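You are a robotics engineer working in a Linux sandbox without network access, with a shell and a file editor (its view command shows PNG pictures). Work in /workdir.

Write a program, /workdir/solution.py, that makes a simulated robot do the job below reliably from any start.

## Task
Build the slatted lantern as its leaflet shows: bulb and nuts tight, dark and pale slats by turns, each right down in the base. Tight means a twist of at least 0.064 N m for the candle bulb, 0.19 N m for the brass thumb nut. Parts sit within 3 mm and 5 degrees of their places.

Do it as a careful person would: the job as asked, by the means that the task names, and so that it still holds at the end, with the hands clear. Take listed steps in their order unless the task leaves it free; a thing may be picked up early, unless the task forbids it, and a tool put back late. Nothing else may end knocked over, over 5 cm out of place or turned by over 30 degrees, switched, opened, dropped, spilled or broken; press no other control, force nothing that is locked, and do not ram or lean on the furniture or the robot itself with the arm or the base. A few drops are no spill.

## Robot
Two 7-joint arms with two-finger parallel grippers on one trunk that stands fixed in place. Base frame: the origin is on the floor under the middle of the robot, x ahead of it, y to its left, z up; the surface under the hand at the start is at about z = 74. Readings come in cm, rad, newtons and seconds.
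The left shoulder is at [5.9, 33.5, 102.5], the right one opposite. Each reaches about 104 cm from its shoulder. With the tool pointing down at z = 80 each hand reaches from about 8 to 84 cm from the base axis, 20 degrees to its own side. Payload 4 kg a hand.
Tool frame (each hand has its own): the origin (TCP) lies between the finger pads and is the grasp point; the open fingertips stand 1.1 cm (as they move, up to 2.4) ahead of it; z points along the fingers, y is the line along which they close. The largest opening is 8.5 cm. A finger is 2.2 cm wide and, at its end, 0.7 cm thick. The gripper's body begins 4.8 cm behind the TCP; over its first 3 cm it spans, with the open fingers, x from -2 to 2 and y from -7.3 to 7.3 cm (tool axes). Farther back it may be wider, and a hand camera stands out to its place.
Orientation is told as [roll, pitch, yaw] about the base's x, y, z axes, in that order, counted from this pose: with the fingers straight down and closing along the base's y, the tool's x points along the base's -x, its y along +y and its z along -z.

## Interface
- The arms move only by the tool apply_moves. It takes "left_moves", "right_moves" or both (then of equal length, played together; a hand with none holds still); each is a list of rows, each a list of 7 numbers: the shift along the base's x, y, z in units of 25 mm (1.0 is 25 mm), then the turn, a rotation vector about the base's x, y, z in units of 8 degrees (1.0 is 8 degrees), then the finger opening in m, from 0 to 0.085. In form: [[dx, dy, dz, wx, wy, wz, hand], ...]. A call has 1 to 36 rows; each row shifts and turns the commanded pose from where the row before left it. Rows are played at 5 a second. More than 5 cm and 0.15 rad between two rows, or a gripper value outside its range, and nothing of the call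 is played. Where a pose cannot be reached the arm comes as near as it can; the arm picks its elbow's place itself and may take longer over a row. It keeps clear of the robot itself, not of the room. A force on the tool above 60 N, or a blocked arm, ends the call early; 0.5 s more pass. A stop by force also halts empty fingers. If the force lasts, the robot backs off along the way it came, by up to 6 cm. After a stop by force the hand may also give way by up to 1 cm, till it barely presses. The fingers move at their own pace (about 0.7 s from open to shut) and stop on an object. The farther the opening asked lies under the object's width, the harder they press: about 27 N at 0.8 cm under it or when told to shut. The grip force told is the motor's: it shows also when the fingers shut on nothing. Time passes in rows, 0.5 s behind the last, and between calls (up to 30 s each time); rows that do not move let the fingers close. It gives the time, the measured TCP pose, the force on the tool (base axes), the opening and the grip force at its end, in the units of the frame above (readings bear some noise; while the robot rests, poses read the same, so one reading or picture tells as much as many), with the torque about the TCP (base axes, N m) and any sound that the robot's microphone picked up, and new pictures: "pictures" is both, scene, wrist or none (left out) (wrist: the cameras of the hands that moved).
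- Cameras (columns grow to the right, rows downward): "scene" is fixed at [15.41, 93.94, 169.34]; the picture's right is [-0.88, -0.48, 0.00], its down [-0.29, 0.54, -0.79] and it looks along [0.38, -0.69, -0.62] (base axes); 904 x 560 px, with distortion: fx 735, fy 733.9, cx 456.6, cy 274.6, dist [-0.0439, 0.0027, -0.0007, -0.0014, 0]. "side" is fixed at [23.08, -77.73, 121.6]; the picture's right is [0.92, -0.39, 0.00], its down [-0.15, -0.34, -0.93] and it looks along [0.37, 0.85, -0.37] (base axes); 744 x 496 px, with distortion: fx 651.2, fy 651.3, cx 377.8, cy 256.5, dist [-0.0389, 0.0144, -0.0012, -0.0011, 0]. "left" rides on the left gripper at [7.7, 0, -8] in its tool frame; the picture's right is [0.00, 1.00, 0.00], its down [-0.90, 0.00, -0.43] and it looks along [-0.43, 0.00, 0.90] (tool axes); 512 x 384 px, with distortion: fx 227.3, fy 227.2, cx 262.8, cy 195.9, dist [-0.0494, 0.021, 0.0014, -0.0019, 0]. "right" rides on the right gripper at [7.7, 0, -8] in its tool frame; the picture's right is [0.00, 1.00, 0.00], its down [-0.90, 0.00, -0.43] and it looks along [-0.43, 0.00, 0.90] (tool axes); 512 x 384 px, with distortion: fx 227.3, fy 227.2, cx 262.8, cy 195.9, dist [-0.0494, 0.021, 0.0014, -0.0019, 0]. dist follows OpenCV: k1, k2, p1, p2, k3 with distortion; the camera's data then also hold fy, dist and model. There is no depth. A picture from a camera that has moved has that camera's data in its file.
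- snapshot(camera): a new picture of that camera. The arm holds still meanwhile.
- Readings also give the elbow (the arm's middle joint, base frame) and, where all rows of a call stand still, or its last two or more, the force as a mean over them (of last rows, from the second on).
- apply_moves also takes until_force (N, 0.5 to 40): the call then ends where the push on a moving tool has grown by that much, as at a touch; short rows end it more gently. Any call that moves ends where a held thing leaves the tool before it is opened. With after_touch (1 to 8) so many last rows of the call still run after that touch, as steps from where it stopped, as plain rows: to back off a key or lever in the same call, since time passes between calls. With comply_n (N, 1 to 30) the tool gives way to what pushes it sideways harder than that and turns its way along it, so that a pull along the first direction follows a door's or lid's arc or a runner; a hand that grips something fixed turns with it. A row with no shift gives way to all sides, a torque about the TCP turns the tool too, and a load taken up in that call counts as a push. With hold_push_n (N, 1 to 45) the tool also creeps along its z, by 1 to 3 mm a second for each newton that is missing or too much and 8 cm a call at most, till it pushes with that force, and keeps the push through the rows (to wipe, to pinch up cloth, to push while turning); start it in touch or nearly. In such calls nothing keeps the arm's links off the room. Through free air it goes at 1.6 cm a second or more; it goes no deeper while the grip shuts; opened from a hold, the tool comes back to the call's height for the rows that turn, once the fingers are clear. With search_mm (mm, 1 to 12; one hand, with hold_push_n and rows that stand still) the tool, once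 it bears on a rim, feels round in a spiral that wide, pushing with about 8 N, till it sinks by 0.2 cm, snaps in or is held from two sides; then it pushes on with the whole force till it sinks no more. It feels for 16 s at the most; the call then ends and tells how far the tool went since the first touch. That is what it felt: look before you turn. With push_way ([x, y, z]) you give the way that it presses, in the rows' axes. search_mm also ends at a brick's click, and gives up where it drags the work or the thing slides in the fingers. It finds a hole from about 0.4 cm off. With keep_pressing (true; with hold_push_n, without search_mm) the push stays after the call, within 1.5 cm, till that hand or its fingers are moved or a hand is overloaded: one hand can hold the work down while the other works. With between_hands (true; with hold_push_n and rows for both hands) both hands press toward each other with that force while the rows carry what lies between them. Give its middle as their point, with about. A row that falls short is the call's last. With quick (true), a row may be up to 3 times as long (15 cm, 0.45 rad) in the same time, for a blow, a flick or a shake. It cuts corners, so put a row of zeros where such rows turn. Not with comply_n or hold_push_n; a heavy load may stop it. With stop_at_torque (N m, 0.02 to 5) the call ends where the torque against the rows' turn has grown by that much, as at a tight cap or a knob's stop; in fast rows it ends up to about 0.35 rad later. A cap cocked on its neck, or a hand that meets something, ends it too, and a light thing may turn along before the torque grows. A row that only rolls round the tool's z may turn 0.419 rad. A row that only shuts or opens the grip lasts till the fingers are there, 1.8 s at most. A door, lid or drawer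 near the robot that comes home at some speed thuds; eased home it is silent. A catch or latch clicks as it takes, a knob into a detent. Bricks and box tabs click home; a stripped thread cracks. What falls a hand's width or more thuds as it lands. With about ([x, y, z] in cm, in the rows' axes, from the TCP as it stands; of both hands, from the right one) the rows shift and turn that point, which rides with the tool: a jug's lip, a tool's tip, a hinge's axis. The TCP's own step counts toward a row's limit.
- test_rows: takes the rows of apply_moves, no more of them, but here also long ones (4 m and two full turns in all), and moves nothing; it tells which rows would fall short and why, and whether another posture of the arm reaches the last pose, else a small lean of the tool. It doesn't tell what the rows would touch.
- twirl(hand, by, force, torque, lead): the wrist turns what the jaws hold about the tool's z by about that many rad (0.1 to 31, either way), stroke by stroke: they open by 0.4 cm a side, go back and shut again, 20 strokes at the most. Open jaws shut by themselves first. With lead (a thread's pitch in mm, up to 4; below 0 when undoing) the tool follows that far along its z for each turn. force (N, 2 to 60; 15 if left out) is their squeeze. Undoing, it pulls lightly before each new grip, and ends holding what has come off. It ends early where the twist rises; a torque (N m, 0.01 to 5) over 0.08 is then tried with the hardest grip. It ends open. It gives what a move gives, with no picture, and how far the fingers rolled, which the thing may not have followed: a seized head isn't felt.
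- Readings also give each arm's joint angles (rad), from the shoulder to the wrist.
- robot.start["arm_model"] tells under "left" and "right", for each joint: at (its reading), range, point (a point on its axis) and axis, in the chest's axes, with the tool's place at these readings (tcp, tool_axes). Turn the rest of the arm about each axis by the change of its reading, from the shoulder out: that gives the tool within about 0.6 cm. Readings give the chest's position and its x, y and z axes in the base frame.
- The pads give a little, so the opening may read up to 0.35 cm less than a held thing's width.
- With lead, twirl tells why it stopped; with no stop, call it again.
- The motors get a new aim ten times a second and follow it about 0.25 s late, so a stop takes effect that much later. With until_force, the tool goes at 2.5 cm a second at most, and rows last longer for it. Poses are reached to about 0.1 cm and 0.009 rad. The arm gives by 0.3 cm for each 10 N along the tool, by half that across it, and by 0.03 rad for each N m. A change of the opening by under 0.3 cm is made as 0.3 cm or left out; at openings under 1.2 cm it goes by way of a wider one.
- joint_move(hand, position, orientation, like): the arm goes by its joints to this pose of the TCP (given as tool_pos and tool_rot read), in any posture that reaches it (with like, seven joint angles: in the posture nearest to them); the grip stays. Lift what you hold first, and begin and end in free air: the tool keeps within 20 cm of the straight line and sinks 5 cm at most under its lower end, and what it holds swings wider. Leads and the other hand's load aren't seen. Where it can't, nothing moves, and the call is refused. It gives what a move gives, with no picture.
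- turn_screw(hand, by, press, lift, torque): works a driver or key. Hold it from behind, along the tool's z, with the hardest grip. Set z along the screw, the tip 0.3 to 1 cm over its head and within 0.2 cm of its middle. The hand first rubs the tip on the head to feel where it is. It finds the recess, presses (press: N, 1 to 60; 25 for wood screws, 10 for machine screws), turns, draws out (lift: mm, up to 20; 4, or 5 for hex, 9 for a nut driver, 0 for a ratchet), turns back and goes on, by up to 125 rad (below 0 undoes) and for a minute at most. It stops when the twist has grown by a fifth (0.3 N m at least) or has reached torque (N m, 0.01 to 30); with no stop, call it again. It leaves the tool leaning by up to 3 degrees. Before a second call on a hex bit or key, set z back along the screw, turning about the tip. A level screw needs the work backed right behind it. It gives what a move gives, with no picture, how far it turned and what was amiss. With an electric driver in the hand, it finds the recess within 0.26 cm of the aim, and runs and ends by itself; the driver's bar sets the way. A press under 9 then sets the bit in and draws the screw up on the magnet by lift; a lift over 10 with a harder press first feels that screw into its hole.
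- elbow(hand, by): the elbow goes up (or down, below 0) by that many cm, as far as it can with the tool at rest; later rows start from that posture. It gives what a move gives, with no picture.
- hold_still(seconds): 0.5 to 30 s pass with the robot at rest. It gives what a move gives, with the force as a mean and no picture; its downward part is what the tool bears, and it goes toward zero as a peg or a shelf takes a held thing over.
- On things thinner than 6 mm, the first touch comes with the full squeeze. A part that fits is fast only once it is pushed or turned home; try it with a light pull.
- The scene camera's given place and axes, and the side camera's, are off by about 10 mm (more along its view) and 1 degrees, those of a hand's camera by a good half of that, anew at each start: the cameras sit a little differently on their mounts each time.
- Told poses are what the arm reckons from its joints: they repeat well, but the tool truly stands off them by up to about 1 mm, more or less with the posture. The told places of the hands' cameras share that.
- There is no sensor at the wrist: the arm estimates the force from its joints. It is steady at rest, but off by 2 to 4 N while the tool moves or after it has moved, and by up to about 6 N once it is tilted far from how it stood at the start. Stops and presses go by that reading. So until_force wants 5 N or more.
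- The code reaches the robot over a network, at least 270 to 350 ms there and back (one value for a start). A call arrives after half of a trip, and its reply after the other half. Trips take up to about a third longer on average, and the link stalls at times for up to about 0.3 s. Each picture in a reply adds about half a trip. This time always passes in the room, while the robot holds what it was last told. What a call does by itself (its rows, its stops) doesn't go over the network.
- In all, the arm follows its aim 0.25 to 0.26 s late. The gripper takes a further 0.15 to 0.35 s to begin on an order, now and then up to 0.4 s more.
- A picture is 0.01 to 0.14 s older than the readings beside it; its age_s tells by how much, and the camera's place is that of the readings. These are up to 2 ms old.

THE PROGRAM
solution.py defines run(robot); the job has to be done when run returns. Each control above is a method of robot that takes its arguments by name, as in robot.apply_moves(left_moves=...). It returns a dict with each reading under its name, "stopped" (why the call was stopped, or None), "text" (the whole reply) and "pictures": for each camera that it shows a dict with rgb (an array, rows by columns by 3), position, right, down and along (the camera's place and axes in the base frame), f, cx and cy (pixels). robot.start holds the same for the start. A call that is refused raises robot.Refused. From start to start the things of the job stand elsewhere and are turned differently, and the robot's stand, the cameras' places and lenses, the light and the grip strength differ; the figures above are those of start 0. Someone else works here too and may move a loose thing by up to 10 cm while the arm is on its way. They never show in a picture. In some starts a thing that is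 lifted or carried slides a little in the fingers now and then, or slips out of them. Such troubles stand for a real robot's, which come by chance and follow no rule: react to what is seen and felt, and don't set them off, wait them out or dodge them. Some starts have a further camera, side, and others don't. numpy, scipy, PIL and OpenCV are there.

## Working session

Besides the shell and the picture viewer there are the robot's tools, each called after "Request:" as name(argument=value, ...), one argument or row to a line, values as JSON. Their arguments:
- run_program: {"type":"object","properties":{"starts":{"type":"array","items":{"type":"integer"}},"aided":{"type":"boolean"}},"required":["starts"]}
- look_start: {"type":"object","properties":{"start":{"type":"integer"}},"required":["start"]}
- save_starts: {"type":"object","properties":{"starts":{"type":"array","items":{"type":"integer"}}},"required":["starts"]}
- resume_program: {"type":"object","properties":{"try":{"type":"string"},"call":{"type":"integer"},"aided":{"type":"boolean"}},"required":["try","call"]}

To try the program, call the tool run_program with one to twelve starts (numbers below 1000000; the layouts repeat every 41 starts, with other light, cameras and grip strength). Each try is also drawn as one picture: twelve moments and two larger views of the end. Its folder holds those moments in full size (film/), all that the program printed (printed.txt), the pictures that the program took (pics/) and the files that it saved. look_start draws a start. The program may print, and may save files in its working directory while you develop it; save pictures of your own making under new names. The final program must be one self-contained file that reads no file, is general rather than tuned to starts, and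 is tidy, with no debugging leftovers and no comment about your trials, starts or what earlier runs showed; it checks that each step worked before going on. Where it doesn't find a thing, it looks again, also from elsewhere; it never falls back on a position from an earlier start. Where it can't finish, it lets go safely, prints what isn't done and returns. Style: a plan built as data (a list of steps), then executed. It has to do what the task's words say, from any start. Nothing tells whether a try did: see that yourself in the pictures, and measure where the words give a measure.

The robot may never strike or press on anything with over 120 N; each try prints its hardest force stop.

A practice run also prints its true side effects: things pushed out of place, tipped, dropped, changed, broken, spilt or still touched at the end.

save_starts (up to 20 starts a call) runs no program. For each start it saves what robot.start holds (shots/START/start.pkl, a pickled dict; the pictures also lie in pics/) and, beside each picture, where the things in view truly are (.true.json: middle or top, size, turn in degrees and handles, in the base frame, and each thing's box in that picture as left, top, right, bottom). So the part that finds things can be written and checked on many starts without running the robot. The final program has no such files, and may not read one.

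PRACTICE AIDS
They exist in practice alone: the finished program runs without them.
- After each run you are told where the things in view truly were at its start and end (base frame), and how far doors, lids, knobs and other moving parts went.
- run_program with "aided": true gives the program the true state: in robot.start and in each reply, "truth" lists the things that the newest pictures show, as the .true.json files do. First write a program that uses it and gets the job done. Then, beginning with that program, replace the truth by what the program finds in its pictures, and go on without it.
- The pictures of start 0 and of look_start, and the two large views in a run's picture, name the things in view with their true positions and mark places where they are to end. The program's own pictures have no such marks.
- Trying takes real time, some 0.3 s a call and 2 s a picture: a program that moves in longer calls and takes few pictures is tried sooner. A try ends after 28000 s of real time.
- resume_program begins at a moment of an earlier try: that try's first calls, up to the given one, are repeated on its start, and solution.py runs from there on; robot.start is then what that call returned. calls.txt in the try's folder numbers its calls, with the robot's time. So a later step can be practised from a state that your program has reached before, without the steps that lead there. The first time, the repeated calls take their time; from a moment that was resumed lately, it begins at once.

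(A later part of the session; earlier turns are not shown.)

```bash
cd /workdir/dev; cat src/a_geom.py src/b_arm.py
```

```text
import math
from dataclasses import dataclass, field, replace
from functools import cached_property, lru_cache
from itertools import combinations, islice, product, takewhile

import cv2
import numpy as np
from scipy import ndimage
from scipy.optimize import least_squares
from scipy.spatial.transform import Rotation

# ----------------------------------------------------------------------------------------------
# Poses and solids. Lengths are in cm, angles in rad; a pose is a 4 x 4 matrix.
# ----------------------------------------------------------------------------------------------

DEG = math.pi / 180
X, Y, Z = np.eye(3)
DOWN = np.diag([-1.0, 1.0, -1.0])


class Trouble(Exception):
    """A step did not work out."""


def unit(v):
    v = np.asarray(v, float)
    return v / np.maximum(np.linalg.norm(v, axis=-1, keepdims=True), 1e-12)


def length(v):
    return float(np.linalg.norm(v))


def wrap(angle, period=2 * math.pi):
    return (angle + period / 2) % period - period / 2


def turn(vector):
    return cv2.Rodrigues(np.asarray(vector, float))[0]


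def turn_vector(matrix):
    return Rotation.from_matrix(matrix).as_rotvec()


def turn_between(a, b):
    """The smallest turn that takes direction a to direction b."""
    axis = np.cross(a, b)
    if length(axis) < 1e-9:
        return np.eye(3) if np.dot(a, b) > 0 else turn(math.pi * unit(np.cross(a, [0.3, 0.9, 0.1])))
    return turn(unit(axis) * math.atan2(length(axis), np.dot(a, b)))


def angle_between(a, b):
    return math.atan2(length(np.cross(a, b)), np.dot(a, b))


def pose(position=(0, 0, 0), axes=None):
    result = np.eye(4)
    result[:3, 3] = position
    if axes is not None:
        result[:3, :3] = axes
    return result


def inverse(p):
    return pose(-p[:3, :3].T @ p[:3, 3], p[:3, :3].T)


def carry(p, points):
    return np.asarray(points, float) @ p[:3, :3].T + p[:3, 3]


def shifted(p, shift):
    return pose(shift) @ p


def turned(p, vector, about):
    return pose(about, turn(vector)) @ pose(-np.asarray(about)) @ p


def gap_between(a, b):
    """Distance and angle between two poses."""
    return length(a[:3, 3] - b[:3, 3]), length(turn_vector(a[:3, :3] @ b[:3, :3].T))


def heading(p):
    return math.atan2(p[1, 0], p[0, 0])


def tilt(p):
    return angle_between(p[:3, 2], Z)


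def facing(yaw, lean):
    """Tool axes with the fingers leaning from straight down toward yaw; the camera trails."""
    return turn(yaw * Z) @ turn(-lean * Y) @ DOWN


@dataclass
class Solid:
    """A box, a cylinder along z or an ellipsoid, by its middle pose and its half sizes."""
    form: str
    place: np.ndarray
    half: np.ndarray
    bore: float = 0.0

    def at(self, p):
        return Solid(self.form, p @ self.place, self.half, self.bore)

    def distance(self, points):
        local = (points - self.place[:3, 3]) @ self.place[:3, :3]
        if self.form == "egg":
            size = np.linalg.norm(local / self.half, axis=-1)
            return size * (size - 1) / np.maximum(np.linalg.norm(local / self.half ** 2, axis=-1), 1e-9)
        if self.form == "box":
            out = np.abs(local) - self.half
        else:
            out = np.stack([np.hypot(local[..., 0], local[..., 1]) - self.half[0],
                            np.abs(local[..., 2]) - self.half[2]], -1)
        return np.linalg.norm(np.maximum(out, 0), axis=-1) + np.minimum(out.max(-1), 0)

    def extent(self):
        reach = np.abs(self.place[:3, :3]) @ self.half
        return self.place[:3, 3] - reach, self.place[:3, 3] + reach

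    def skin(self, spacing):
        """Points spread over the surface."""
        ticks = [np.linspace(-h, h, max(2, math.ceil(2 * h / spacing) + 1)) for h in self.half]
        if self.form == "box":
            points = np.stack(np.meshgrid(*ticks), -1).reshape(-1, 3)
            return carry(self.place, points[(np.abs(points) >= self.half - 1e-9).any(1)])
        count = max(8, math.ceil(2 * math.pi * self.half[0] / spacing))
        angle, z = np.meshgrid(np.arange(count) * 2 * math.pi / count, ticks[2])
        radius = self.half[0] * (np.sqrt(np.maximum(1 - (z / self.half[2]) ** 2, 0)) if self.form == "egg" else 1)
        return carry(self.place, np.stack([radius * np.cos(angle), radius * np.sin(angle), z], -1).reshape(-1, 3))

    def blocks(self, eye, points, slack=0.08):
        """Which of the sight lines from the eye to the points pass through this solid."""
        half = np.maximum(self.half - slack, 0.02)
        start = (eye - self.place[:3, 3]) @ self.place[:3, :3] / half
        way = (points - eye) @ self.place[:3, :3] / half
        enter, leave = np.zeros(len(points)), np.ones(len(points))
        round_axes = {"box": 0, "rod": 2, "egg": 3}[self.form]
        if round_axes:
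            s, w = start[:round_axes], way[:, :round_axes]
            a, b = np.maximum((w * w).sum(1), 1e-12), w @ s
            root = np.sqrt(np.maximum(b * b - a * (s @ s - 1), 0))
            enter, leave = np.maximum(enter, (-b - root) / a), np.minimum(leave, (-b + root) / a)
        for k in range(round_axes, 3):
            w = np.where(np.abs(way[:, k]) < 1e-9, 1e-9, way[:, k])
            near, far = (-1 - start[k]) / w, (1 - start[k]) / w
            enter, leave = np.maximum(enter, np.minimum(near, far)), np.minimum(leave, np.maximum(near, far))
        blocked = leave > enter
        if self.bore:
            ends = [np.hypot(*(start[:2] + t[:, None] * way[:, :2]).T) * half[0] for t in (enter, leave)]
            blocked &= np.maximum(*ends) > self.bore + slack
        return blocked

    def outline(self, eye, spacing):
        """The edges that face the eye: points, directions, the way into the solid, and whether each is a contour."""
        eye, half, edges = carry(inverse(self.place), eye), self.half, []

        def ticks(size, least=1):
            count = max(least, round(size / spacing))
            return (np.arange(count)[:, None] + 0.5) / count

        def add(points, along, inward, faces):
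            columns = [np.broadcast_to(v, points.shape) for v in (points, along, inward, np.reshape(faces, (-1, 1)))]
            edges.append(np.stack(columns, 1)[columns[3][:, 0] > 0])

        if self.form == "box":
            for k, a, b in product(range(3), (-1, 1), (-1, 1)):
                u, v, w = np.roll(np.eye(3), -k, 0) * [[1], [a], [b]]
                if half[k] > 0.1:
                    add(half * (v + w + (2 * ticks(2 * half[k]) - 1) * u), u, -v - w,
                        sum(eye @ n > half @ np.abs(n) for n in (v, w)))
        else:
            angle = 2 * math.pi * ticks(2 * math.pi * half[0], 10)
            if self.form == "rod":
                out = np.cos(angle) * X + np.sin(angle) * Y
                for s in (-1, 1):
                    add(half * (out + s * Z), np.cross(Z, out), -out - s * Z, (out @ eye > half[0]) + int(s * eye[2] > half[2]))
                    side = math.atan2(eye[1], eye[0]) + s * math.acos(min(half[0] / max(length(eye[:2]), 1e-6), 1))
                    flank = np.array([math.cos(side), math.sin(side), 0])
                    add(half * (flank + (2 * ticks(2 * half[2]) - 1) * Z), Z, -flank, int(half[2] > 0.1 and length(eye[:2]) > half[0]))
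            else:
                angle = 2 * math.pi * ticks(math.pi * (half[0] + half[2]))
                ahead, far = unit(eye / half), length(eye / half)
                side = unit(np.cross(ahead, (0.01, 0.02, 1)))
                out = np.cos(angle) * side + np.sin(angle) * np.cross(ahead, side)
                add(half * (ahead / far + math.sqrt(max(1 - far ** -2, 0)) * out), unit(half * np.cross(ahead, out)), -half * out, 1)
        edges, axes = np.concatenate(edges), self.place[:3, :3].T
        return carry(self.place, edges[:, 0]), edges[:, 1] @ axes, edges[:, 2] @ axes, edges[:, 3, 0] == 1


def box(x, y, z):
    """A box between two bounds along each axis."""
    bounds = np.array([x, y, z], float)
    return Solid("box", pose(bounds.mean(1)), np.abs(bounds[:, 1] - bounds[:, 0]) / 2)


def rod(radius, low, high, x=0.0, y=0.0, form="rod", bore=0.0):
    return Solid(form, pose((x, y, (low + high) / 2)), np.array([radius, radius, (high - low) / 2]), bore)


def bar(a, b, half_x, half_y, form="box"):
    """A box or cylinder that runs from point a to point b."""
    a, b = np.asarray(a, float), np.asarray(b, float)
    return Solid(form, pose((a + b) / 2, turn_between(Z, unit(b - a))), np.array([half_x, half_y, length(b - a) / 2]))


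def clearance(points, margins, solids, cap=1.5):
    """The least room, beyond their margins, between some points and some solids."""
    points = points.reshape(-1, 3)
    margins = np.resize(margins, len(points))
    reach = cap + margins.max()
    low, high = points.min(0) - reach, points.max(0) + reach
    least = cap
    for solid in solids:
        a, b = solid.extent()
        if (a > high).any() or (b < low).any():
            continue
        near = ((points > a - reach) & (points < b + reach)).all(1)
        if near.any():
            least = min(least, (solid.distance(points[near]) - margins[near]).min())
    return least


# ----------------------------------------------------------------------------------------------
# The hand's shape, the arm's reach and its moves
# ----------------------------------------------------------------------------------------------

WIDEST = 8.5
FINGER_SOLIDS = 14                          # so many of the hand's solids lie ahead of its camera
FAR_REACH, NEAR_REACH = 72.6, 27.0          # shoulder to wrist
ROLL_RANGE = (-2.85, 3.3)                   # the last joint; the elbow swings out for the upper end
CAMERA_MOUNT = pose((7.7, 0, -8.05), turn(-0.445 * Y) @ turn(math.pi / 2 * Z))


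def fingertip(opening):
    """How far the fingertips stand ahead of the TCP."""
    return 1.1 + 0.93 * (math.sqrt(5.715 ** 2 - (opening / 2 - 0.49) ** 2) - 4.3)


@lru_cache(None)
def hand_solids(opening):
    """The hand in its tool frame, as pairs of a solid and the room to keep round it."""
    tip, half = fingertip(opening), opening / 2
    knuckle = 5.2 + 0.16 * opening, -6.3 - 0.27 * opening
    solids = []
    for s in (-1, 1):
        joint = (0, s * (half + 1.9), tip - 4.5)
        solids += [(box((-1.1, 1.1), (s * half, s * (half + 0.75)), (tip - 3.8, tip)), 0.08),
                   (box((-0.75, 0.75), (s * (half + 0.7), s * (half + 1.3)), (tip - 4.2, tip - 1.6)), 0.15),
                   (box((-1.9, 1.9), (s * (half + 0.1), s * (half + 1.6)), (tip - 5.3, tip - 3.9)), 0.25),
                   (box((-1.4, 1.4), (s * (half + 1.6), s * (half + 2.9)), (tip - 5.6, tip - 3.9)), 0.25),
                   (bar(joint, (0, s * knuckle[0], knuckle[1] - 0.6), 1.4, 0.7), 0.3),
                   (bar((0, s * (half + 0.8), tip - 4.8), (0, s * 1.3, -7.6), 1.9, 0.6), 0.3)]
    solids += [(box((-2, 2), (-4.2, 4.2), (-10, -6.5)), 0.4),
               (box((-2, 2), (-2, 2), (-6.5, -4.8)), 0.3),
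               (rod(3.9, -22, -9.7), 0.4),
               (rod(4.7, -35, -22), 0.8),
               (box((-5.8, -2), (-1.7, 1.7), (-11.8, -8)), 0.4),
               (box((3.5, 7.4), (-4.6, 4.6), (-16.3, -13.4)), 0.5),
               (bar((3.6, 0, -12.1), (7.2, 0, -10.2), 0.6, 0.6), 0.5),
               (bar((7.65, 0, -8.3), (8.75, 0, -10.9), 1.3, 1.4), 0.6)]
    return solids


@lru_cache(None)
def hand_skin(opening):
    """Points on the hand, and the room that each is to keep."""
    skins = [(solid.skin(0.75 if room < 0.2 else 1.0 if room < 0.7 else 1.8), room)
             for solid, room in hand_solids(opening)]
    return np.vstack([s for s, _ in skins]), np.concatenate([np.full(len(s), room) for s, room in skins])


def swing_and_yaw(axes):
    """Splits tool axes into a yaw about the vertical and the level turn that follows it."""
    swing = turn_between(-Z, axes[:, 2])
    return turn_vector(swing), heading(swing.T @ axes @ DOWN)


def line(a, b, step=2.0, turn_step=0.1):
    """Poses on the straight way from a to b, without a."""
    distance, angle = gap_between(a, b)
    count = max(1, math.ceil(max(distance / step, angle / turn_step)))
    vector = turn_vector(b[:3, :3] @ a[:3, :3].T)
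    return [pose(a[:3, 3] + t * (b[:3, 3] - a[:3, 3]), turn(t * vector) @ a[:3, :3])
            for t in np.arange(1, count + 1) / count]


class Arm:
    """One arm: what it can reach, what it was last told, and its moves."""

    def __init__(self, robot, side):
        self.robot, self.side = robot, side
        self.sign = 1 if side == "left" else -1
        model = robot.start["arm_model"][side]
        points = np.array(model["point"]) + robot.start["chest position"]
        tcp = np.array(model["tcp"]) + robot.start["chest position"]
        self.shoulder = points[1]
        self.links = length(points[3] - points[1]), length(points[5] - points[3]), length(tcp - points[5])
        self.read(robot.start)
        self.aim = self.tool.copy()
        self.grip = WIDEST
        self.held = None
        self.lens_error, self.white = np.eye(4), np.full(3, 150.0)
        self.flange = np.eye(3)
        self.flange = self.joint_axes(self.joints).T @ self.mirror(self.tool[:3, :3])

    def read(self, reply):
        def value(name):
            return np.array(reply[f"{self.side}_{name}"], float)
        self.reply = reply
        self.tool = pose(value("tool_pos"), Rotation.from_euler("xyz", value("tool_rot")).as_matrix() @ DOWN)
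        self.force, self.torque = value("contact_force"), value("torque")
        self.opening, self.squeeze = float(value("opening")), float(value("finger_force"))
        self.joints, self.elbow = value("joint angles"), value("elbow")

    # Reach

    def mirror(self, axes):
        flip = np.diag([1.0, self.sign, 1.0])
        return flip @ axes @ flip

    @staticmethod
    def joint_axes(joints):
        axes = np.eye(3)
        for angle, axis in zip(joints, (-Z, Y, Z, Y, Z, Y, Z)):
            axes = axes @ turn(angle * axis)
        return axes

    def wrist(self, tool):
        return tool[:3, 3] - self.links[2] * tool[:3, 2]

    def stretch(self, tool):
        return length(self.wrist(tool) - self.shoulder)

    def elbow_for(self, tool, swivel=0.5):
        """Where the elbow is when it is swung outward from its highest place by the swivel."""
        upper, fore, _ = self.links
        span = min(max(self.stretch(tool), 12.0), upper + fore - 0.01)
        along = unit(self.wrist(tool) - self.shoulder)
        out = unit(np.cross(Z, along))
        foot = (upper ** 2 - fore ** 2 + span ** 2) / (2 * span)
        away = math.cos(swivel) * np.cross(along, out) + math.sin(swivel) * self.sign * out
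        return self.shoulder + foot * along + math.sqrt(upper ** 2 - foot ** 2) * away

    def wrist_joints(self, tool):
        """The bend of the wrist and the roll of the last joint in the usual posture."""
        flip = np.array([1.0, self.sign, 1.0])
        fore = unit(self.wrist(tool) - self.elbow_for(tool)) * flip
        local = (self.mirror(tool[:3, :3]) @ self.flange.T).T @ fore
        roll = math.atan2(local[1], -local[0])
        return math.acos(np.clip(local[2], -1, 1)), (roll - ROLL_RANGE[1]) % (2 * math.pi) + ROLL_RANGE[1] - 2 * math.pi

    def strain(self, tool):
        """0 for an easy pose, rising to 1 at the limit of what the arm can do."""
        stretch = self.stretch(tool)
        bend, roll = self.wrist_joints(tool)
        return max(0.0, (stretch - FAR_REACH) / 4 + 1, (NEAR_REACH - stretch) / 6 + 1, (bend - 1.65) / 0.3,
                   (0.7 - bend) / 0.4, (roll - ROLL_RANGE[1]) / 0.5 + 1, (ROLL_RANGE[0] - roll) / 0.3 + 1)

    def within_reach(self, tool):
        """The pose, leaned toward the shoulder about its TCP as far as the reach demands."""
        inward = self.shoulder - tool[:3, 3]
        for _ in range(60):
            if self.stretch(tool) <= FAR_REACH and self.wrist_joints(tool)[0] < 1.92:
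                break
            tool = turned(tool, DEG * unit(np.cross(-tool[:3, 2], inward)), tool[:3, 3])
        return tool

    def sweep(self, a, b):
        """Poses from a to b that roll the hand the way round that its last joint allows."""
        (swing_a, yaw_a), (swing_b, yaw_b) = swing_and_yaw(a[:3, :3]), swing_and_yaw(b[:3, :3])
        first = self.wrist_joints(a)[1]
        if a is self.tool:
            first = self.joints[6] + wrap(first - self.joints[6])
        for pace, extra in product((1, 0.5, 2), (0, 2 * math.pi, -2 * math.pi)):
            yaw = wrap(yaw_b - yaw_a) + extra
            count = max(1, math.ceil(max(length(b[:3, 3] - a[:3, 3]) / 4, (abs(yaw) + length(swing_b - swing_a)) / 0.14)))
            path = [self.within_reach(pose(a[:3, 3] + t ** pace * (b[:3, 3] - a[:3, 3]),
                                           turn(swing_a + t ** pace * (swing_b - swing_a)) @ facing(yaw_a + t * yaw, 0)))
                    for t in np.arange(1, count + 1) / count]
            rolls = [first] + [self.wrist_joints(p)[1] for p in path]
            steady = np.unwrap(rolls)
            if abs(steady[-1] - rolls[-1]) < 1 and min(first, ROLL_RANGE[0]) - 0.15 < steady.min() <= steady.max() < max(first, ROLL_RANGE[1]) + 0.15:
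                return path
        return None

    def forearm(self, tool=None):
        if tool is None:
            return bar(self.wrist(self.tool), self.elbow, 5, 5, "rod")
        return bar(self.wrist(tool), self.elbow_for(tool), 5, 5, "rod")

    def solids(self, tool=None, opening=None):
        """The hand and the forearm, where they stand or at a pose."""
        hand = hand_solids(round(self.opening if opening is None else opening, 1))
        return [solid.at(self.tool if tool is None else tool) for solid, _ in hand] + [self.forearm(tool)]

    def load(self):
        """Where the held part is."""
        return self.tool @ self.held.offset

    def grips_something(self, width):
        return width - 0.3 < self.opening < width + 0.45

    # Moves

    def rows(self, path, rest=0):
        rows, last = [], self.aim
        for goal in path:
            rolls = length(goal[:3, 2] - last[:3, 2]) < 1e-6 and length(goal[:3, 3] - last[:3, 3]) < 0.01
            for p in line(last, goal, 4.8, 0.3 if rolls else 0.145):
                rows.append([*((p[:3, 3] - last[:3, 3]) / 2.5), *(turn_vector(p[:3, :3] @ last[:3, :3].T) / (8 * DEG))])
                last = p
        return [[float(v) for v in (*row, self.grip / 100)] for row in rows + [[0] * 6] * rest]

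    def follow(self, path, rest=0, **options):
        """Plays a path; tells why it ended early, or None."""
        rows = self.rows(path, rest)
        size = math.ceil(len(rows) / math.ceil(len(rows) / 36))
        for first in range(0, len(rows), size):
            self.read(self.robot.apply_moves(**{f"{self.side}_moves": rows[first:first + size]}, **options))
            if self.reply["stopped"]:
                break
        goal = path[-1] if path else self.aim
        distance, angle = gap_between(self.tool, goal)
        missed = "the arm fell short" if distance > 1.2 or angle > 0.07 else None
        self.aim = self.tool.copy() if self.reply["stopped"] or missed else goal.copy()
        return self.reply["stopped"] or missed

    def go(self, path, **options):
        """Plays a path through free air."""
        self.aim = self.tool.copy()
        why = self.follow(path, **options) if path else None
        if why:
            raise Trouble(f"the {self.side} arm stopped: {why}")
        if self.held and not self.grips_something(self.held.width):
            raise Trouble(f"the {self.held.part.kind.name} slipped out of the {self.side} hand")

    def nudge(self, goal, step=2.0, **options):
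        """A straight move by which the measured pose is to get to the goal; the arm's aims lie 1 mm and 0.5 deg apart."""
        swing = turn_vector(goal[:3, :3] @ self.tool[:3, :3].T)
        axes = turn(swing * (np.abs(swing) > 0.33 * DEG)) @ self.aim[:3, :3]
        return self.follow(line(self.aim, pose(self.aim[:3, 3] + np.round(goal[:3, 3] - self.tool[:3, 3], 1), axes), step), **options)

        self.grip = min(max(opening, 0.0), WIDEST)
        self.follow([], rest=1)
```

```bash
cd /workdir/dev; cat src/c_kit.py src/g_cell.py
```

```text
# ----------------------------------------------------------------------------------------------
# The kit. A part's frame has its origin in the middle of its foot and z along its axis; the
# lantern's frame has its origin in the middle of the base's top face.
# ----------------------------------------------------------------------------------------------

PITCH = 5.8                                 # rods and slots stand this far from the middle
BASE_HEIGHT, SOCKET_TOP, ROD_TIP = 2.4, 3.0, 14.8
FRAME_FOOT, FRAME_TOP = 13.0, 14.0
MAT_THICKNESS = 1.0
QUARTERS = [turn(k * math.pi / 2 * Z) for k in range(4)]
CORNERS = [(q @ (PITCH, PITCH, 0))[:2] for q in QUARTERS]


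# Colours against the mat's: the range of log lightness, of log red over blue and of log green over both.
MAT = ((-0.7, 0.3), (-0.12, 0.06), (-0.03, 0.03))
WOOD = ((-0.45, 0.45), (0.24, 0.46), (-0.022, 0.024))
BRASS = ((-0.9, 0.6), (0.25, 1.2), (0.06, 0.4))
BLACK = ((-1.4, -0.45), (-0.02, 0.17), (-0.07, 0.03))
WHITE = ((-0.7, 0.45), (0.08, 0.23), (-0.03, 0.012))
CREAM = ((-0.2, 0.55), (0.07, 0.34), (0.004, 0.055))
DARK = ((-0.95, -0.22), (0.22, 0.5), (-0.1, -0.015))
PALE = ((-0.6, 0.3), (0.25, 0.48), (0.008, 0.06))


@dataclass(eq=False)
class Kind:
    name: str
    height: float
    solids: list
    colour: tuple
    holes: list = ()                        # their mouths, which look darker than the face round them
    spins: int = 24                         # turns about its axis that leave it the same
    tilts: tuple = (0,)                     # at which it may come to rest, in degrees
    raised: float = 0.4                     # how far above the mat it may be kept
    stand: list = ()                        # what it is kept on
    holds: list = ()                        # height of a grip, how far the fingertips pass it, width; the usual ones first
    usual: int = 1
    leans: tuple = (0, 5, 10, 15, 20, 30, 45, -10, -20, -30, -45)

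    @lru_cache(None)
    def skin(self):
        return np.vstack([solid.skin(0.8) for solid in self.solids])

    @lru_cache(None)
    def core(self):
        """Points that show its colour from all sides."""
        bulk = max(solid.half.prod() for solid in self.solids)
        inner = [Solid(solid.form, solid.place, np.maximum(solid.half - 0.6, 0.01)).skin(1.3)
                 for solid in self.solids if solid.half.prod() > 0.25 * bulk]
        return np.unique(np.round(np.vstack(inner) * 2) / 2, axis=0)


def mouths(radius, *heights):
    return [rod(radius, z, z) for z in heights]


def slot_mouth(x, y, z):
    return box((x - 0.38, x + 0.38), (y - 1.33, y + 1.33), (z, z))


def slot_mouths(z):
    return [slot_mouth(PITCH, y, z).at(pose(axes=q)) for q in QUARTERS for y in (-1.9, 1.9)]


SLAT_SHAPE = dict(height=17.7, solids=[box((-1.2, 1.2), (-0.25, 0.25), (0, 15.5)), box((-1.6, 1.6), (-0.25, 0.25), (15.5, 17.7))],
                  spins=2, tilts=(0, 90), holds=[(17.3, 0.9, 0.5), (17.5, 0.3, 0.5)], usual=2, leans=(15, 25, 35, 45, 55, 59, 63, 67))
COLLAR = Kind("brass collar", 1.4, [rod(2.83, 0, 1.38, bore=2.62)], BRASS, mouths(1.35, 0.22), tilts=(0, 20, 180),
              holds=[(0.9, 0.75, 5.66)])
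BULB = Kind("candle bulb", 8.6, [rod(0.62, 0.1, 2.2), rod(1.72, 1.4, 8.6, form="egg")], CREAM, tilts=(0, 45, 82, 98),
            holds=[(5.3, 1.1, 3.45), (5.0, 0.9, 3.45), (5.0, 0.4, 3.45), (0.6, 0.5, 1.35), (0.2, 0.4, 1.35), (-0.3, 0.4, 1.35)], leans=(0,))
SHADE = Kind("opal shade", 11.0, [rod(2.5, 0, 11)], WHITE, mouths(2.22, 0, 11), tilts=(0, 90), holds=[(9.8, 1.2, 5.0)])
SLEEVE = Kind("corner sleeve", 13.0, [rod(0.79, 0, 13)], BLACK, mouths(0.38, 0, 13), tilts=(0, 90), stand=[rod(0.4, 0, 3.5)],
              holds=[(11.8, 1.2, 1.55), (11.8, -0.25, 1.55)], leans=(0, 10, 20, 30, 40, 50))
FRAME = Kind("top frame", 1.0, [box((4, 7.5), (-7.5, 4), (0, 1)).at(pose(axes=q)) for q in QUARTERS], WOOD,
             slot_mouths(1) + [rod(0.38, 1, 1, x, y) for x, y in CORNERS], spins=4, raised=1.5,
             stand=[box((4.8, 6.8), (-8.8, 8.8), (-1.2, 0)).at(pose(axes=q)) for q in QUARTERS],
             holds=[(0.5, 1.0, 3.5), (0.6, 0.4, 3.5)], leans=(0, 10, 20, 30, -10, -20, -30))
NUT = Kind("thumb nut", 1.6, [rod(0.58, 0, 0.46), rod(1.2, 0.46, 1.6)], BRASS, mouths(0.3, 0, 1.6), tilts=(0, 38, 90, 140, 180),
           holds=[(1.05, 0.7, 2.4), (1.05, 0.3, 2.4)])
DARK_SLAT = Kind("dark slat", colour=DARK, **SLAT_SHAPE)
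PALE_SLAT = Kind("pale slat", colour=PALE, **SLAT_SHAPE)
SLATS = (DARK_SLAT, PALE_SLAT)
KIT = {FRAME: 1, SLEEVE: 4, DARK_SLAT: 4, PALE_SLAT: 4, SHADE: 1, COLLAR: 1, BULB: 1, NUT: 4}
BASE = Kind("base", 0.0, [box((-7.5, 7.5), (-7.5, 7.5), (-BASE_HEIGHT, 0)), rod(1.2, 0, SOCKET_TOP)]
            + [rod(0.3, 0, ROD_TIP, x, y) for x, y in CORNERS], WOOD, slot_mouths(0) + mouths(0.73, SOCKET_TOP), spins=4)
RACK = Kind("slat rack", 3.25, [box((-10, 10), (-2.2, 2.2), (0, 3.25))], WOOD, spins=2)
RACK_SLOTS = [pose((x, 0, 0.4), QUARTERS[1]) for x in (-7.5, -2.5, 2.5, 7.5)]
HOLDER = Kind("bulb holder", 2.2, [box((-2, 2), (-2, 2), (0, 2.2))], WOOD, mouths(0.7, 2.2), spins=4)
FINGERS = Kind("open fingers", 0.0, [solid for s in (-1, 1) for solid in (
    box((-1.08, 0.85), (s * 4.25, s * 4.4), (-2.7, 1.0)), box((0, 1.08), (s * 4.415, s * 4.91), (-2.7, 0.7)))], WOOD)
CLEATS = [box((7.5, 8.7), (-4.2, 4.2), (-BASE_HEIGHT, -1.2)).at(pose(axes=q)) for q in QUARTERS]


@dataclass(eq=False)
class Part:
    kind: Kind
    place: np.ndarray
    merit: float = 1.0                      # how well the pictures agreed with it
    seat: np.ndarray = None                 # where it belongs, once it is there for good

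    def solids(self):
        return [solid.at(self.place) for solid in self.kind.solids]

    def middle(self):
        return carry(self.place, (0, 0, self.kind.height / 2))


@dataclass
class Hold:
    """A part in a hand, with its pose in the tool's frame."""
    part: Part
    offset: np.ndarray
    width: float


@dataclass
class Bench:
    """All that is known about the things on the table."""
    floor: float = 75.0                     # the mat's top; the table is at about 74
    lantern: np.ndarray = None
    mat: Solid = None
    area: tuple = None                      # where loose parts are looked for
    surroundings: list = field(default_factory=list)
    fixtures: list = field(default_factory=list)
    parts: list = field(default_factory=list)

    def things(self, *without):
        """The solids that stand on the mat."""
        cleats = [] if self.lantern is None else [solid.at(self.lantern) for solid in CLEATS]
        return cleats + [solid for part in self.fixtures + self.parts if part not in without for solid in part.solids()]

    def solids(self, *without):
        return [self.mat, *self.surroundings, *self.things(*without)]

    def all(self, kind):
        return [part for part in self.fixtures + self.parts if part.kind is kind]

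    def fitted(self, *kinds):
        return [part for part in self.parts if part.kind in kinds and part.seat is not None]

    def loose(self, *kinds):
        return [part for part in self.parts if part.kind in kinds and part.seat is None]

    def ceiling(self):
        """The height above which the way is free."""
        return self.floor + 20.0


# ----------------------------------------------------------------------------------------------
# The robot at its bench: getting about with two arms, and looking
# ----------------------------------------------------------------------------------------------

# The left hand's outlooks over the table: position, yaw, and lean ahead and outward in degrees.
OUTLOOKS = [((56, 44, 109), 0, (0, -20)), ((66, 30, 107), 75, (15, -12)), ((63, 38, 108), 150, (20, 0)),
            ((63, 15, 108), 180, (25, 0)), ((66, 6, 107), 100, (20, -25)), ((60, 2, 108), 30, (12, -10)),
            ((56, 24, 109), -25, (-8, 0))]
OUTLOOK_SHIFTS = [(0, 0, 0), (-5, 4, -1), (-3, -5, 1)]
VIEW_SLACK = (0.12, 0.12, 0.12, 0.004, 0.004, 0.004)
SEATED_SLACK = (0.08, 0.08, 0.03, 0.002, 0.002, 0.008)
HELD_SLACK = (0.3, 0.15, 0.3, 0.02, 0.05, 0.02)
SLIDES, SWINGS = grid(1.2, 0, 1.5, 0.1), grid(0, 20 * DEG, 0, 2.5 * DEG)


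class Cell:
    """Both arms, and what they know about the bench."""

    def __init__(self, robot):
        self.robot, self.bench, self.surveys = robot, None, 0
        self.arms = Arm(robot, "left"), Arm(robot, "right")

    def other(self, arm):
        return self.arms[arm is self.arms[0]]

    def carrier(self):
        return next((arm for arm in self.arms if arm.held), None)

    # Getting about

    def way(self, arm, goal):
        return route(arm, goal, self.bench, self.other(arm))

    def park(self, arm):
        goal = pose((40, arm.sign * 42, 104), facing(arm.sign * 20 * DEG, 10 * DEG))
        if length(goal[:3, 3] - arm.tool[:3, 3]) > 1:
            path = self.way(arm, goal)
            if path is None:
                raise Trouble(f"the {arm.side} arm has no way back")
            arm.go(path)

    def travel(self, arm, poses):
        """Takes a hand to the last of some poses; the other arm makes way for all of them."""
        other = self.other(arm)
        apart = arm.sign * (poses[-1] - other.tool)[1, 3] > -8 and room_between(arm, poses[::3] + poses[-1:], other, other.tool) > 2
        path = apart and self.way(arm, poses[-1])
        if not path:
            self.park(other)
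            path = self.way(arm, poses[-1])
        if not path:
            raise Trouble(f"there is no free way for the {arm.side} hand")
        arm.go(path)

    def watch(self, worker, tools, held):
        """Sends the idle hand's camera to where it sees the work."""
        arm = self.other(worker)
        arm.grip = WIDEST
        lookout = best_lookout(arm, self.bench, worker, tools, held)
        if lookout is not None and lookout is not arm.tool:
            arm.go(self.way(arm, lookout))

    def move_both(self, paths):
        rows = [arm.rows(path) for arm, path in zip(self.arms, paths)]
        count = max(map(len, rows))
        rows = [own + arm.rows([], count - len(own)) for arm, own in zip(self.arms, rows)]
        for first in range(0, count, 36):
            reply = self.robot.apply_moves(left_moves=rows[0][first:first + 36], right_moves=rows[1][first:first + 36])
            for arm in self.arms:
                arm.read(reply)
                arm.aim = arm.tool.copy()
            if reply["stopped"]:
                raise Trouble(f"the arms stopped: {reply['stopped']}")

    # Looking

    def look(self, arm):
        picture = self.robot.snapshot(camera=arm.side)["pictures"][arm.side]
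        view = View(picture, arm.lens_error, arm.solids()[:FINGER_SOLIDS] + self.other(arm).solids())
        view.white = arm.white
        return view

    def survey(self):
        """Sweeps both empty hands' cameras over the table and finds the loose parts."""
        shift, rigs = OUTLOOK_SHIFTS[self.surveys % len(OUTLOOK_SHIFTS)], ([], [])
        self.surveys += 1
        for outlooks in zip(OUTLOOKS, OUTLOOKS[::-1]):
            goals = []
            for arm, (position, yaw, (ahead, outward)) in zip(self.arms, outlooks):
                axes = turn(DEG * np.cross((ahead, arm.sign * outward, 0), Z)) @ facing(arm.sign * yaw * DEG, 0)
                goals.append(arm.within_reach(pose(np.multiply(position, (1, arm.sign, 1)) + shift, axes)))
                arm.grip = WIDEST
            if self.bench and not rigs[0]:
                for arm, goal in zip(self.arms, goals):
                    self.travel(arm, [goal])
            else:
                self.move_both([arm.sweep(arm.tool, goal) or [] for arm, goal in zip(self.arms, goals)])
            for arm, rig in zip(self.arms, rigs):
                rig.append(self.look(arm))
        if self.bench is None:
            self.learn_cameras(rigs)
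        take_stock(self.bench, rigs[0] + rigs[1])

    def learn_cameras(self, rigs):
        for arm, rig in zip(self.arms, rigs):
            error = calibrate(rig)
            for view in rig:
                view.place = view.told @ error
            arm.white = mat_colour(rig, Bench.floor)
            for view in rig:
                view.white = arm.white
        self.bench = map_bench(rigs)
        for arm, rig in zip(self.arms, rigs):
            arm.lens_error = inverse(rig[0].told) @ rig[0].place

    def sight(self, part, arms, slack, pivot, shifts, swings=((0, 0, 0),)):
        """Measures where a part is against the things that stand firm, and tells how well it was seen."""
        bench, views = self.bench, [self.look(arm) for arm in arms]
        body = refit(Body(part.kind, part.place, views, bench.things(part), slack, pivot), shifts, swings)
        marks = [mark for mark in bench.fixtures + bench.fitted(COLLAR, SLEEVE, FRAME) if mark is not part and len(views) > 1
                 and (mark.kind is not RACK or length(mark.middle() - part.middle()) < 20)]
        part.place = body.place
        bodies = [Body(mark.kind, mark.seat, views, bench.things(mark), FIXED if mark.kind is BASE else SEATED_SLACK) for mark in marks]
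        if bodies:
            fit([body, *bodies], [([view], VIEW_SLACK) for view in views])
        for thing, fitted in zip([part, *marks], [body, *bodies]):
            thing.place = fitted.place
        return body

    def sight_held(self, arm, both=True):
        """Measures how a part sits in the hand, and tells how far its foot was from where it was thought."""
        part = arm.held.part
        thought = part.place = arm.load()
        self.sight(part, self.arms if both else [arm], HELD_SLACK, arm.tool, SLIDES, SWINGS)
        arm.held.offset = inverse(arm.tool) @ part.place
        return length(part.place[:3, 3] - thought[:3, 3])
```

```bash
cd /workdir/dev; cat src/h_steps.py
```

```text
# ----------------------------------------------------------------------------------------------
# Taking, placing and tightening
# ----------------------------------------------------------------------------------------------

SQUEEZE = 0.9                               # how far under a part's width the fingers are sent
NUT_TWIST, BULB_TWIST = 0.24, 0.1           # N m; a margin above what counts as tight
RESTING_SLACK = (0.15, 0.15, 0.03, 0.01, 0.01, 0.01)
BULB_TRAVEL, NUT_TRAVEL = 0.9, 0.46         # from the thread's start to tight


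@dataclass
class Seat:
    """Where a kind of part is to rest."""
    kind: Kind
    place: np.ndarray                       # in the lantern's frame
    gate: float                             # the height above it at which the part is lined up
    guide: Kind = None                      # what it goes into, where that has some play

    def goal(self, bench):
        place = bench.lantern @ self.place
        guide = min(bench.all(self.guide), key=lambda part: length(part.middle() - place[:3, 3]), default=None)
        if guide is None:
            return place
        mouth = np.array([*place[:2, 3], guide.middle()[2]])
        shift = (carry(guide.place @ inverse(guide.seat), mouth) - mouth) * (1, 1, 0)
        if guide.kind is FRAME:
            return turned(place, np.cross(Z, shift) / FRAME_TOP, carry(place, 1.5 * Z))
        return shifted(place, shift)

    def occupant(self, bench):
        foot = self.goal(bench)[:3, 3]
        return next((part for part in bench.all(self.kind) if length(part.place[:3, 3] - foot) < 1.2 and tilt(part.place) < 15 * DEG), None)


def come_down(arm, path, level):
    """Follows a column from the hand's height down to a level."""
    arm.go([p for p in path[::-1] if level - 0.01 < p[2, 3] < arm.tool[2, 3] + 0.5])


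def reach_in(arm, tool, name):
    """The last few centimetres of an open hand's way, ready to stop at a touch."""
    if arm.nudge(tool, 1.0, until_force=12):
        raise Trouble(f"the {arm.side} hand met something at the {name}")
    if np.abs(arm.tool[:3, 3] - tool[:3, 3]).max() > 0.1:
        arm.nudge(tool)


def close_in(cell, arm, held, tool, opening):
    """Brings the open hand down round a loose part, and keeps an eye on the part on the way."""
    part, rise = held.part, rise_needed(tool, cell.bench.ceiling())
    near = tool[2, 3] + rise_needed(tool, carry(part.place, part.kind.skin())[:, 2].max() + 0.8)
    arm.grip = opening
    cell.travel(arm, column(arm, tool, 2.0, rise))
    for _ in range(2 if arm.tool[2, 3] > near + 6 else 1):
        body = cell.sight(part, [arm], RESTING_SLACK, None, grid(1.5, 1.5, 0, 0.15), grid(0, 0, 18 * DEG * (tilt(part.place) > 0.5), 6 * DEG))
        if body.merit() < POOR_MERIT and body.seen > 0.3:
            raise Trouble(f"the {part.kind.name} is not where it was")
        tool = twin(part.kind, part.place, tool @ held.offset) @ inverse(held.offset)
        come_down(arm, column(arm, tool, 2.0, rise), near)
    reach_in(arm, tool, part.kind.name)


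def pick(cell, transfer):
    arm, held = transfer.arm, transfer.held
    close_in(cell, arm, held, transfer.pick, transfer.opening)
    arm.set_grip(held.width - SQUEEZE)
    if not arm.grips_something(held.width):
        raise Trouble(f"the {arm.side} hand did not get hold of the {held.part.kind.name}")
    offset = inverse(arm.tool) @ twin(held.part.kind, held.part.place, arm.tool @ held.offset)
    arm.held = Hold(held.part, pose((offset[0, 3], held.offset[1, 3], offset[2, 3]), held.offset[:3, :3]), held.width)
    arm.go(column(arm, arm.tool, draw_out(held.part.kind), rise_needed(arm.tool, cell.bench.ceiling(), arm.held))[1:])


def steer(arm, goal):
    """Brings the held part's foot over a pose, and its axes onto it, by the arm's readings."""
    kind = arm.held.part.kind
    least = max(0.35 * DEG, 0.06 / np.ptp(kind.skin(), axis=0).max())
    for count in range(5):
        place = arm.load()
        swing = turn_vector(twin(kind, goal, place)[:3, :3] @ place[:3, :3].T)
        swing *= (np.abs(swing) > least) & (count < 2)
        if not swing.any() and (np.abs(goal[:3, 3] - place[:3, 3]) < (0.06, 0.06, 0.2)).all():
            return
        why = arm.nudge(pose(goal[:3, 3], turn(swing) @ place[:3, :3]) @ inverse(arm.held.offset))
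        if why:
            raise Trouble(f"the {arm.side} arm stopped: {why}")


def lower(arm, goal, force):
    """Lowers the held part till it bears, gently at first; tells how far it is short of a pose."""
    way = goal[:3, 2] if tilt(goal) < 3 * DEG else Z
    depth = arm.load()[2, 3] - goal[2, 3] + 0.3
    steps = np.concatenate([np.arange(0.25, min(depth, 1.2), 0.25), np.arange(1.5, depth, 0.55), [depth]])
    arm.follow([shifted(arm.aim, -step * way) for step in steps], until_force=force)
    if not arm.grips_something(arm.held.width):
        raise Trouble(f"the {arm.held.part.kind.name} slipped out of the {arm.side} hand")
    return arm.load()[2, 3] - goal[2, 3]


def above(goal, height):
    return shifted(goal, height * (goal[:3, 2] if tilt(goal) < 3 * DEG else Z))


def bring_over(cell, arm, seat):
    """Carries the held part to the gate above its seat."""
    bench, held = cell.bench, arm.held
    for _ in range(3):
        tool = best_column(arm, bench, held, seat.goal(bench), seat.gate, held.width + RELEASE_PLAY, leeway=0.13)[1]
        if tool is None:
            raise Trouble(f"the {seat.kind.name} cannot be put in its place as it is held")
        path = column(arm, tool, seat.gate, rise_needed(tool, bench.ceiling(), held))
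        cell.travel(arm, path)
        if cell.sight_held(arm, both=False) < 0.4:
            break
    low = [p for p in path if p[2, 3] - tool[2, 3] < seat.gate + 0.01]
    cell.watch(arm, low, held)
    come_down(arm, path, low[-1][2, 3])


def insert(cell, arm, seat):
    """Lines the held part up by sight and lowers it till it is home; where it catches, it is eased and tried again."""
    bench, home = cell.bench, 0.18 if seat.kind is NUT else 0.25
    for _ in range(3):
        cell.sight_held(arm)
        goal = above(seat.goal(bench), seat.gate)
        miss = length(goal[:2, 3] - arm.load()[:2, 3])
        steer(arm, goal)
        if miss < 0.3:
            break
    for count, aside in enumerate([(0, 0), (0, 0), None, (0.12, 0), (-0.12, 0), (0, 0.12), (0, -0.12), None]):
        if aside is None:
            arm.follow([], rest=2, hold_push_n=10, search_mm=4, push_way=[0, 0, -1])
            arm.aim = arm.tool.copy()
        elif count:
            steer(arm, shifted(above(seat.goal(bench), min(short + 0.6, seat.gate)), (*aside, 0)))
        lower(arm, seat.goal(bench), 8 if count < 1 else 11)
        cell.sight_held(arm)
        short = arm.load()[2, 3] - seat.goal(bench)[2, 3]
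        if short < home:
            return
    raise Trouble(f"the {seat.kind.name} does not go into its place")


def withdraw(cell, arm):
    """Lets go of what the hand holds, and rises."""
    if arm.squeeze > 3:
        arm.set_grip(arm.opening + RELEASE_PLAY)
    arm.held = None
    arm.go(column(arm, arm.tool, 2.0, rise_needed(arm.tool, cell.bench.ceiling()))[1:])


def confirm(cell, part, goal):
    """Looks whether a part rests at a pose."""
    part.place = twin(part.kind, goal, part.place)
    body = cell.sight(part, cell.arms, (0.15, 0.15, 0.3, 0.02, 0.02, 0.02), None, grid(0, 0, 2.0, 0.1))
    goal = twin(part.kind, goal, part.place)
    distance = length(part.middle() - carry(goal, part.kind.height / 2 * Z))
    if body.merit() < POOR_MERIT or distance > 0.28 or gap_between(goal, part.place)[1] > 4.5 * DEG:
        part.seat = None
        raise Trouble(f"the {part.kind.name} is not seen in its place")
    part.seat = goal


def free_spots(bench, part):
    """The roomiest spots on the mat, one on each side of the base."""
    spots = grid(9, 26, 0, 1.0) + (*bench.lantern[:2, 3], bench.floor + 1) - 4 * X
    room = openness(bench, spots, part)
    return [spots[np.argmax(np.where(side * (spots[:, 1] - bench.lantern[1, 3]) > 0, room, -9))] * (1, 1, 0) for side in (-1, 1)]


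def stopovers(bench, part):
    """Seats at which a part may be set down to be taken anew, the upright ones first."""
    kind = part.kind
    if kind is BULB:
        places = [(holder.place @ pose(0.3 * Z), HOLDER) for holder in bench.all(HOLDER)]
    elif kind in SLATS:
        places = [(rack.place @ slot, RACK) for rack in bench.all(RACK) for slot in RACK_SLOTS]
    else:
        places = []
    for tilts in ((0,),) * (not places) + ((98 if kind is BULB else 90,),):
        poses = list(resting_poses(kind, bench.floor, tilts))
        places += [(shifted(place, spot), None) for spot in free_spots(bench, part) for place in poses[::len(poses) // 8 + 1]]
    others = [other for other in bench.parts if other is not part]
    return [Seat(kind, inverse(bench.lantern) @ place, draw_out(kind) + 0.5 if guide else 1.5, guide)
            for place, guide in places if not collides(Part(kind, place), others)]


def set_down(cell, arm, seat):
    bring_over(cell, arm, seat)
    insert(cell, arm, seat)
    withdraw(cell, arm)


def fetch(cell, seat):
    """Takes up a loose part so that it can go into a seat, if need be by way of stopovers."""
    bench, goal = cell.bench, seat.goal(cell.bench)
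    for _ in range(5):
        parts = bench.loose(seat.kind)
        if not parts:
            raise Trouble(f"no {seat.kind.name} is in sight")
        transfer = best_transfer(cell.arms, bench, parts, goal, seat.gate)
        if transfer is None and seat.kind is not BULB:
            transfer = best_transfer(cell.arms, bench, parts, goal, seat.gate, makeshift=True)
        if transfer:
            return pick(cell, transfer)
        restage(cell, parts[0], seat)
    raise Trouble(f"no {seat.kind.name} can be taken to its place")


def restage(cell, part, seat):
    """Moves a part to a stopover from which it can go on."""
    bench, start = cell.bench, part.place
    stops = stopovers(bench, part)
    onward = [seat] + [stop for stop in stops if tilt(stop.place) < DEG][:2]
    for stop in stops:
        transfer = best_transfer(cell.arms, bench, [part], stop.goal(bench), stop.gate, makeshift=True)
        part.place = stop.goal(bench)
        leads_on = transfer and any(best_transfer(cell.arms, bench, [part], other.goal(bench), other.gate, other is not seat)
                                    for other in (onward[:1] if tilt(stop.place) < DEG else onward[1:]))
        part.place = start
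        if leads_on:
            pick(cell, transfer)
            return set_down(cell, transfer.arm, stop)
    shove(cell, part)


def shove(cell, part):
    """Pushes a part that no grip gets at into the open, and looks where it came to lie."""
    arm, path = best_shove(cell.arms, cell.bench, part)
    if arm is None:
        raise Trouble(f"the {part.kind.name} cannot be taken as it lies")
    arm.grip = 0.0
    way_down = column(arm, path[0], 1.0, rise_needed(path[0], cell.bench.ceiling()))
    cell.travel(arm, path[::6] + way_down)
    come_down(arm, way_down, cell.bench.floor + 7)
    reach_in(arm, path[0], part.kind.name)
    arm.follow(path[1:], until_force=9)
    arm.go([shifted(arm.tool, -0.5 * unit((path[-1] - path[0])[:3, 3]))])
    arm.go(column(arm, arm.tool, 1.0, rise_needed(arm.tool, cell.bench.ceiling()))[1:])
    cell.survey()


def mount(cell, seat):
    """Puts a part into its seat. The bulb stays in the hand, to be screwed in."""
    part = None if cell.carrier() else seat.occupant(cell.bench)
    if part is None:
        if not cell.carrier():
            fetch(cell, seat)
        arm = cell.carrier()
        part = arm.held.part
        bring_over(cell, arm, seat)
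        insert(cell, arm, seat)
        if seat.kind is BULB:
            return
        withdraw(cell, arm)
    confirm(cell, part, seat.goal(cell.bench))


def screw_bulb(cell, seat):
    bench, hold = cell.bench, BULB.holds[0]
    arm, bulb = cell.carrier(), bench.all(BULB)[0]
    held = Hold(bulb, inverse(grip_pose(BULB, hold, 0)), hold[2])
    if arm is None or angle_between(arm.tool[:3, 2], -Z) > 3 * DEG or length(arm.tool[:2, 3] - bench.lantern[:2, 3]) > 0.25:
        if arm:
            withdraw(cell, arm)
        options = [(*best_column(arm, bench, held, seat.goal(bench), 2.0, hold[2] + 1.8), arm) for arm in cell.arms]
        _, tool, arm = min(options, key=lambda option: option[0])
        if tool is None:
            raise Trouble("the bulb is out of reach")
        close_in(cell, arm, held, tool, hold[2] + 1.8)
    arm.held, firm = None, False
    for _ in range(5):
        arm.read(cell.robot.twirl(hand=arm.side, by=24, force=15, torque=BULB_TWIST, lead=2.8))
        firm = "torque asked for" in arm.reply["text"] and arm.reply["fingers rolled"] < 1.0
        if firm:
            break
    arm.aim, arm.grip = arm.tool.copy(), arm.opening
    withdraw(cell, arm)
    confirm(cell, bulb, above(seat.goal(bench), -BULB_TRAVEL))
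    if not firm:
        raise Trouble("the bulb does not get tight")


def twist_at(arm, nut):
    """The twist about a nut's axis that the resting hand feels."""
    arm.read(arm.robot.hold_still(seconds=0.5))
    return (arm.torque + np.cross((arm.tool[:3, 3] - nut.middle()) / 100, arm.force))[2]


def screw_nut(cell, seat):
    """Runs a nut down stroke by stroke with a grip that slips before it does harm, then tightens it in small steps."""
    bench, width = cell.bench, NUT.holds[0][2]
    nut, goal = seat.occupant(bench), above(seat.goal(bench), -NUT_TRAVEL)
    if nut is None:
        raise Trouble("the nut is not on its rod")
    seen, nut.place = nut.place, above(goal, 0.2)
    arm, stroke = best_stroke(cell.arms, bench, nut)
    nut.place = seen
    if arm is None:
        raise Trouble("the nut is out of reach")
    arm.grip = width + RELEASE_PLAY
    path = column(arm, stroke[0], 2.0, rise_needed(stroke[0], bench.ceiling()))
    cell.travel(arm, path + stroke[::2] + path[-1:])
    come_down(arm, path, stroke[0][2, 3] + 2.0)
    reach_in(arm, stroke[0], NUT.name)
    stroke = [shifted(p, arm.aim[:3, 3] - stroke[0][:3, 3] - 0.004 * k * Z) for k, p in enumerate(stroke)]

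    def turn_back():
        at = np.argmin([gap_between(p, arm.tool)[1] for p in stroke])
        arm.grip = width + RELEASE_PLAY
        arm.follow([arm.aim] + stroke[at::-1])

    for _ in range(math.ceil(60 / (15 * DEG * len(stroke)))):
        arm.grip = width - 0.25
        why = arm.follow([arm.aim] + stroke[1:], stop_at_torque=0.33)
        turn_back()
        if why and tighten(arm, nut, stroke):
            break
        turn_back()
    else:
        raise Trouble("the nut does not get tight")
    withdraw(cell, arm)
    confirm(cell, nut, goal)


def tighten(arm, nut, stroke):
    """Turns a nut on in small steps; tells whether it bore the twist that is asked for. The fingers end open."""
    width = NUT.holds[0][2]
    free = twist_at(arm, nut)
    arm.set_grip(width - SQUEEZE)
    twist = 0.0
    for tool in [p for a, b in zip(stroke[:5], stroke[1:]) for p in line(a, b, 1, 0.07)]:
        arm.follow([tool])
        if arm.torque[2] - free > NUT_TWIST:
            twist = twist_at(arm, nut)
            if twist - free > NUT_TWIST + 0.03:
                break
    arm.set_grip(width + RELEASE_PLAY)
    return twist - free > NUT_TWIST and twist - twist_at(arm, nut) > NUT_TWIST
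```

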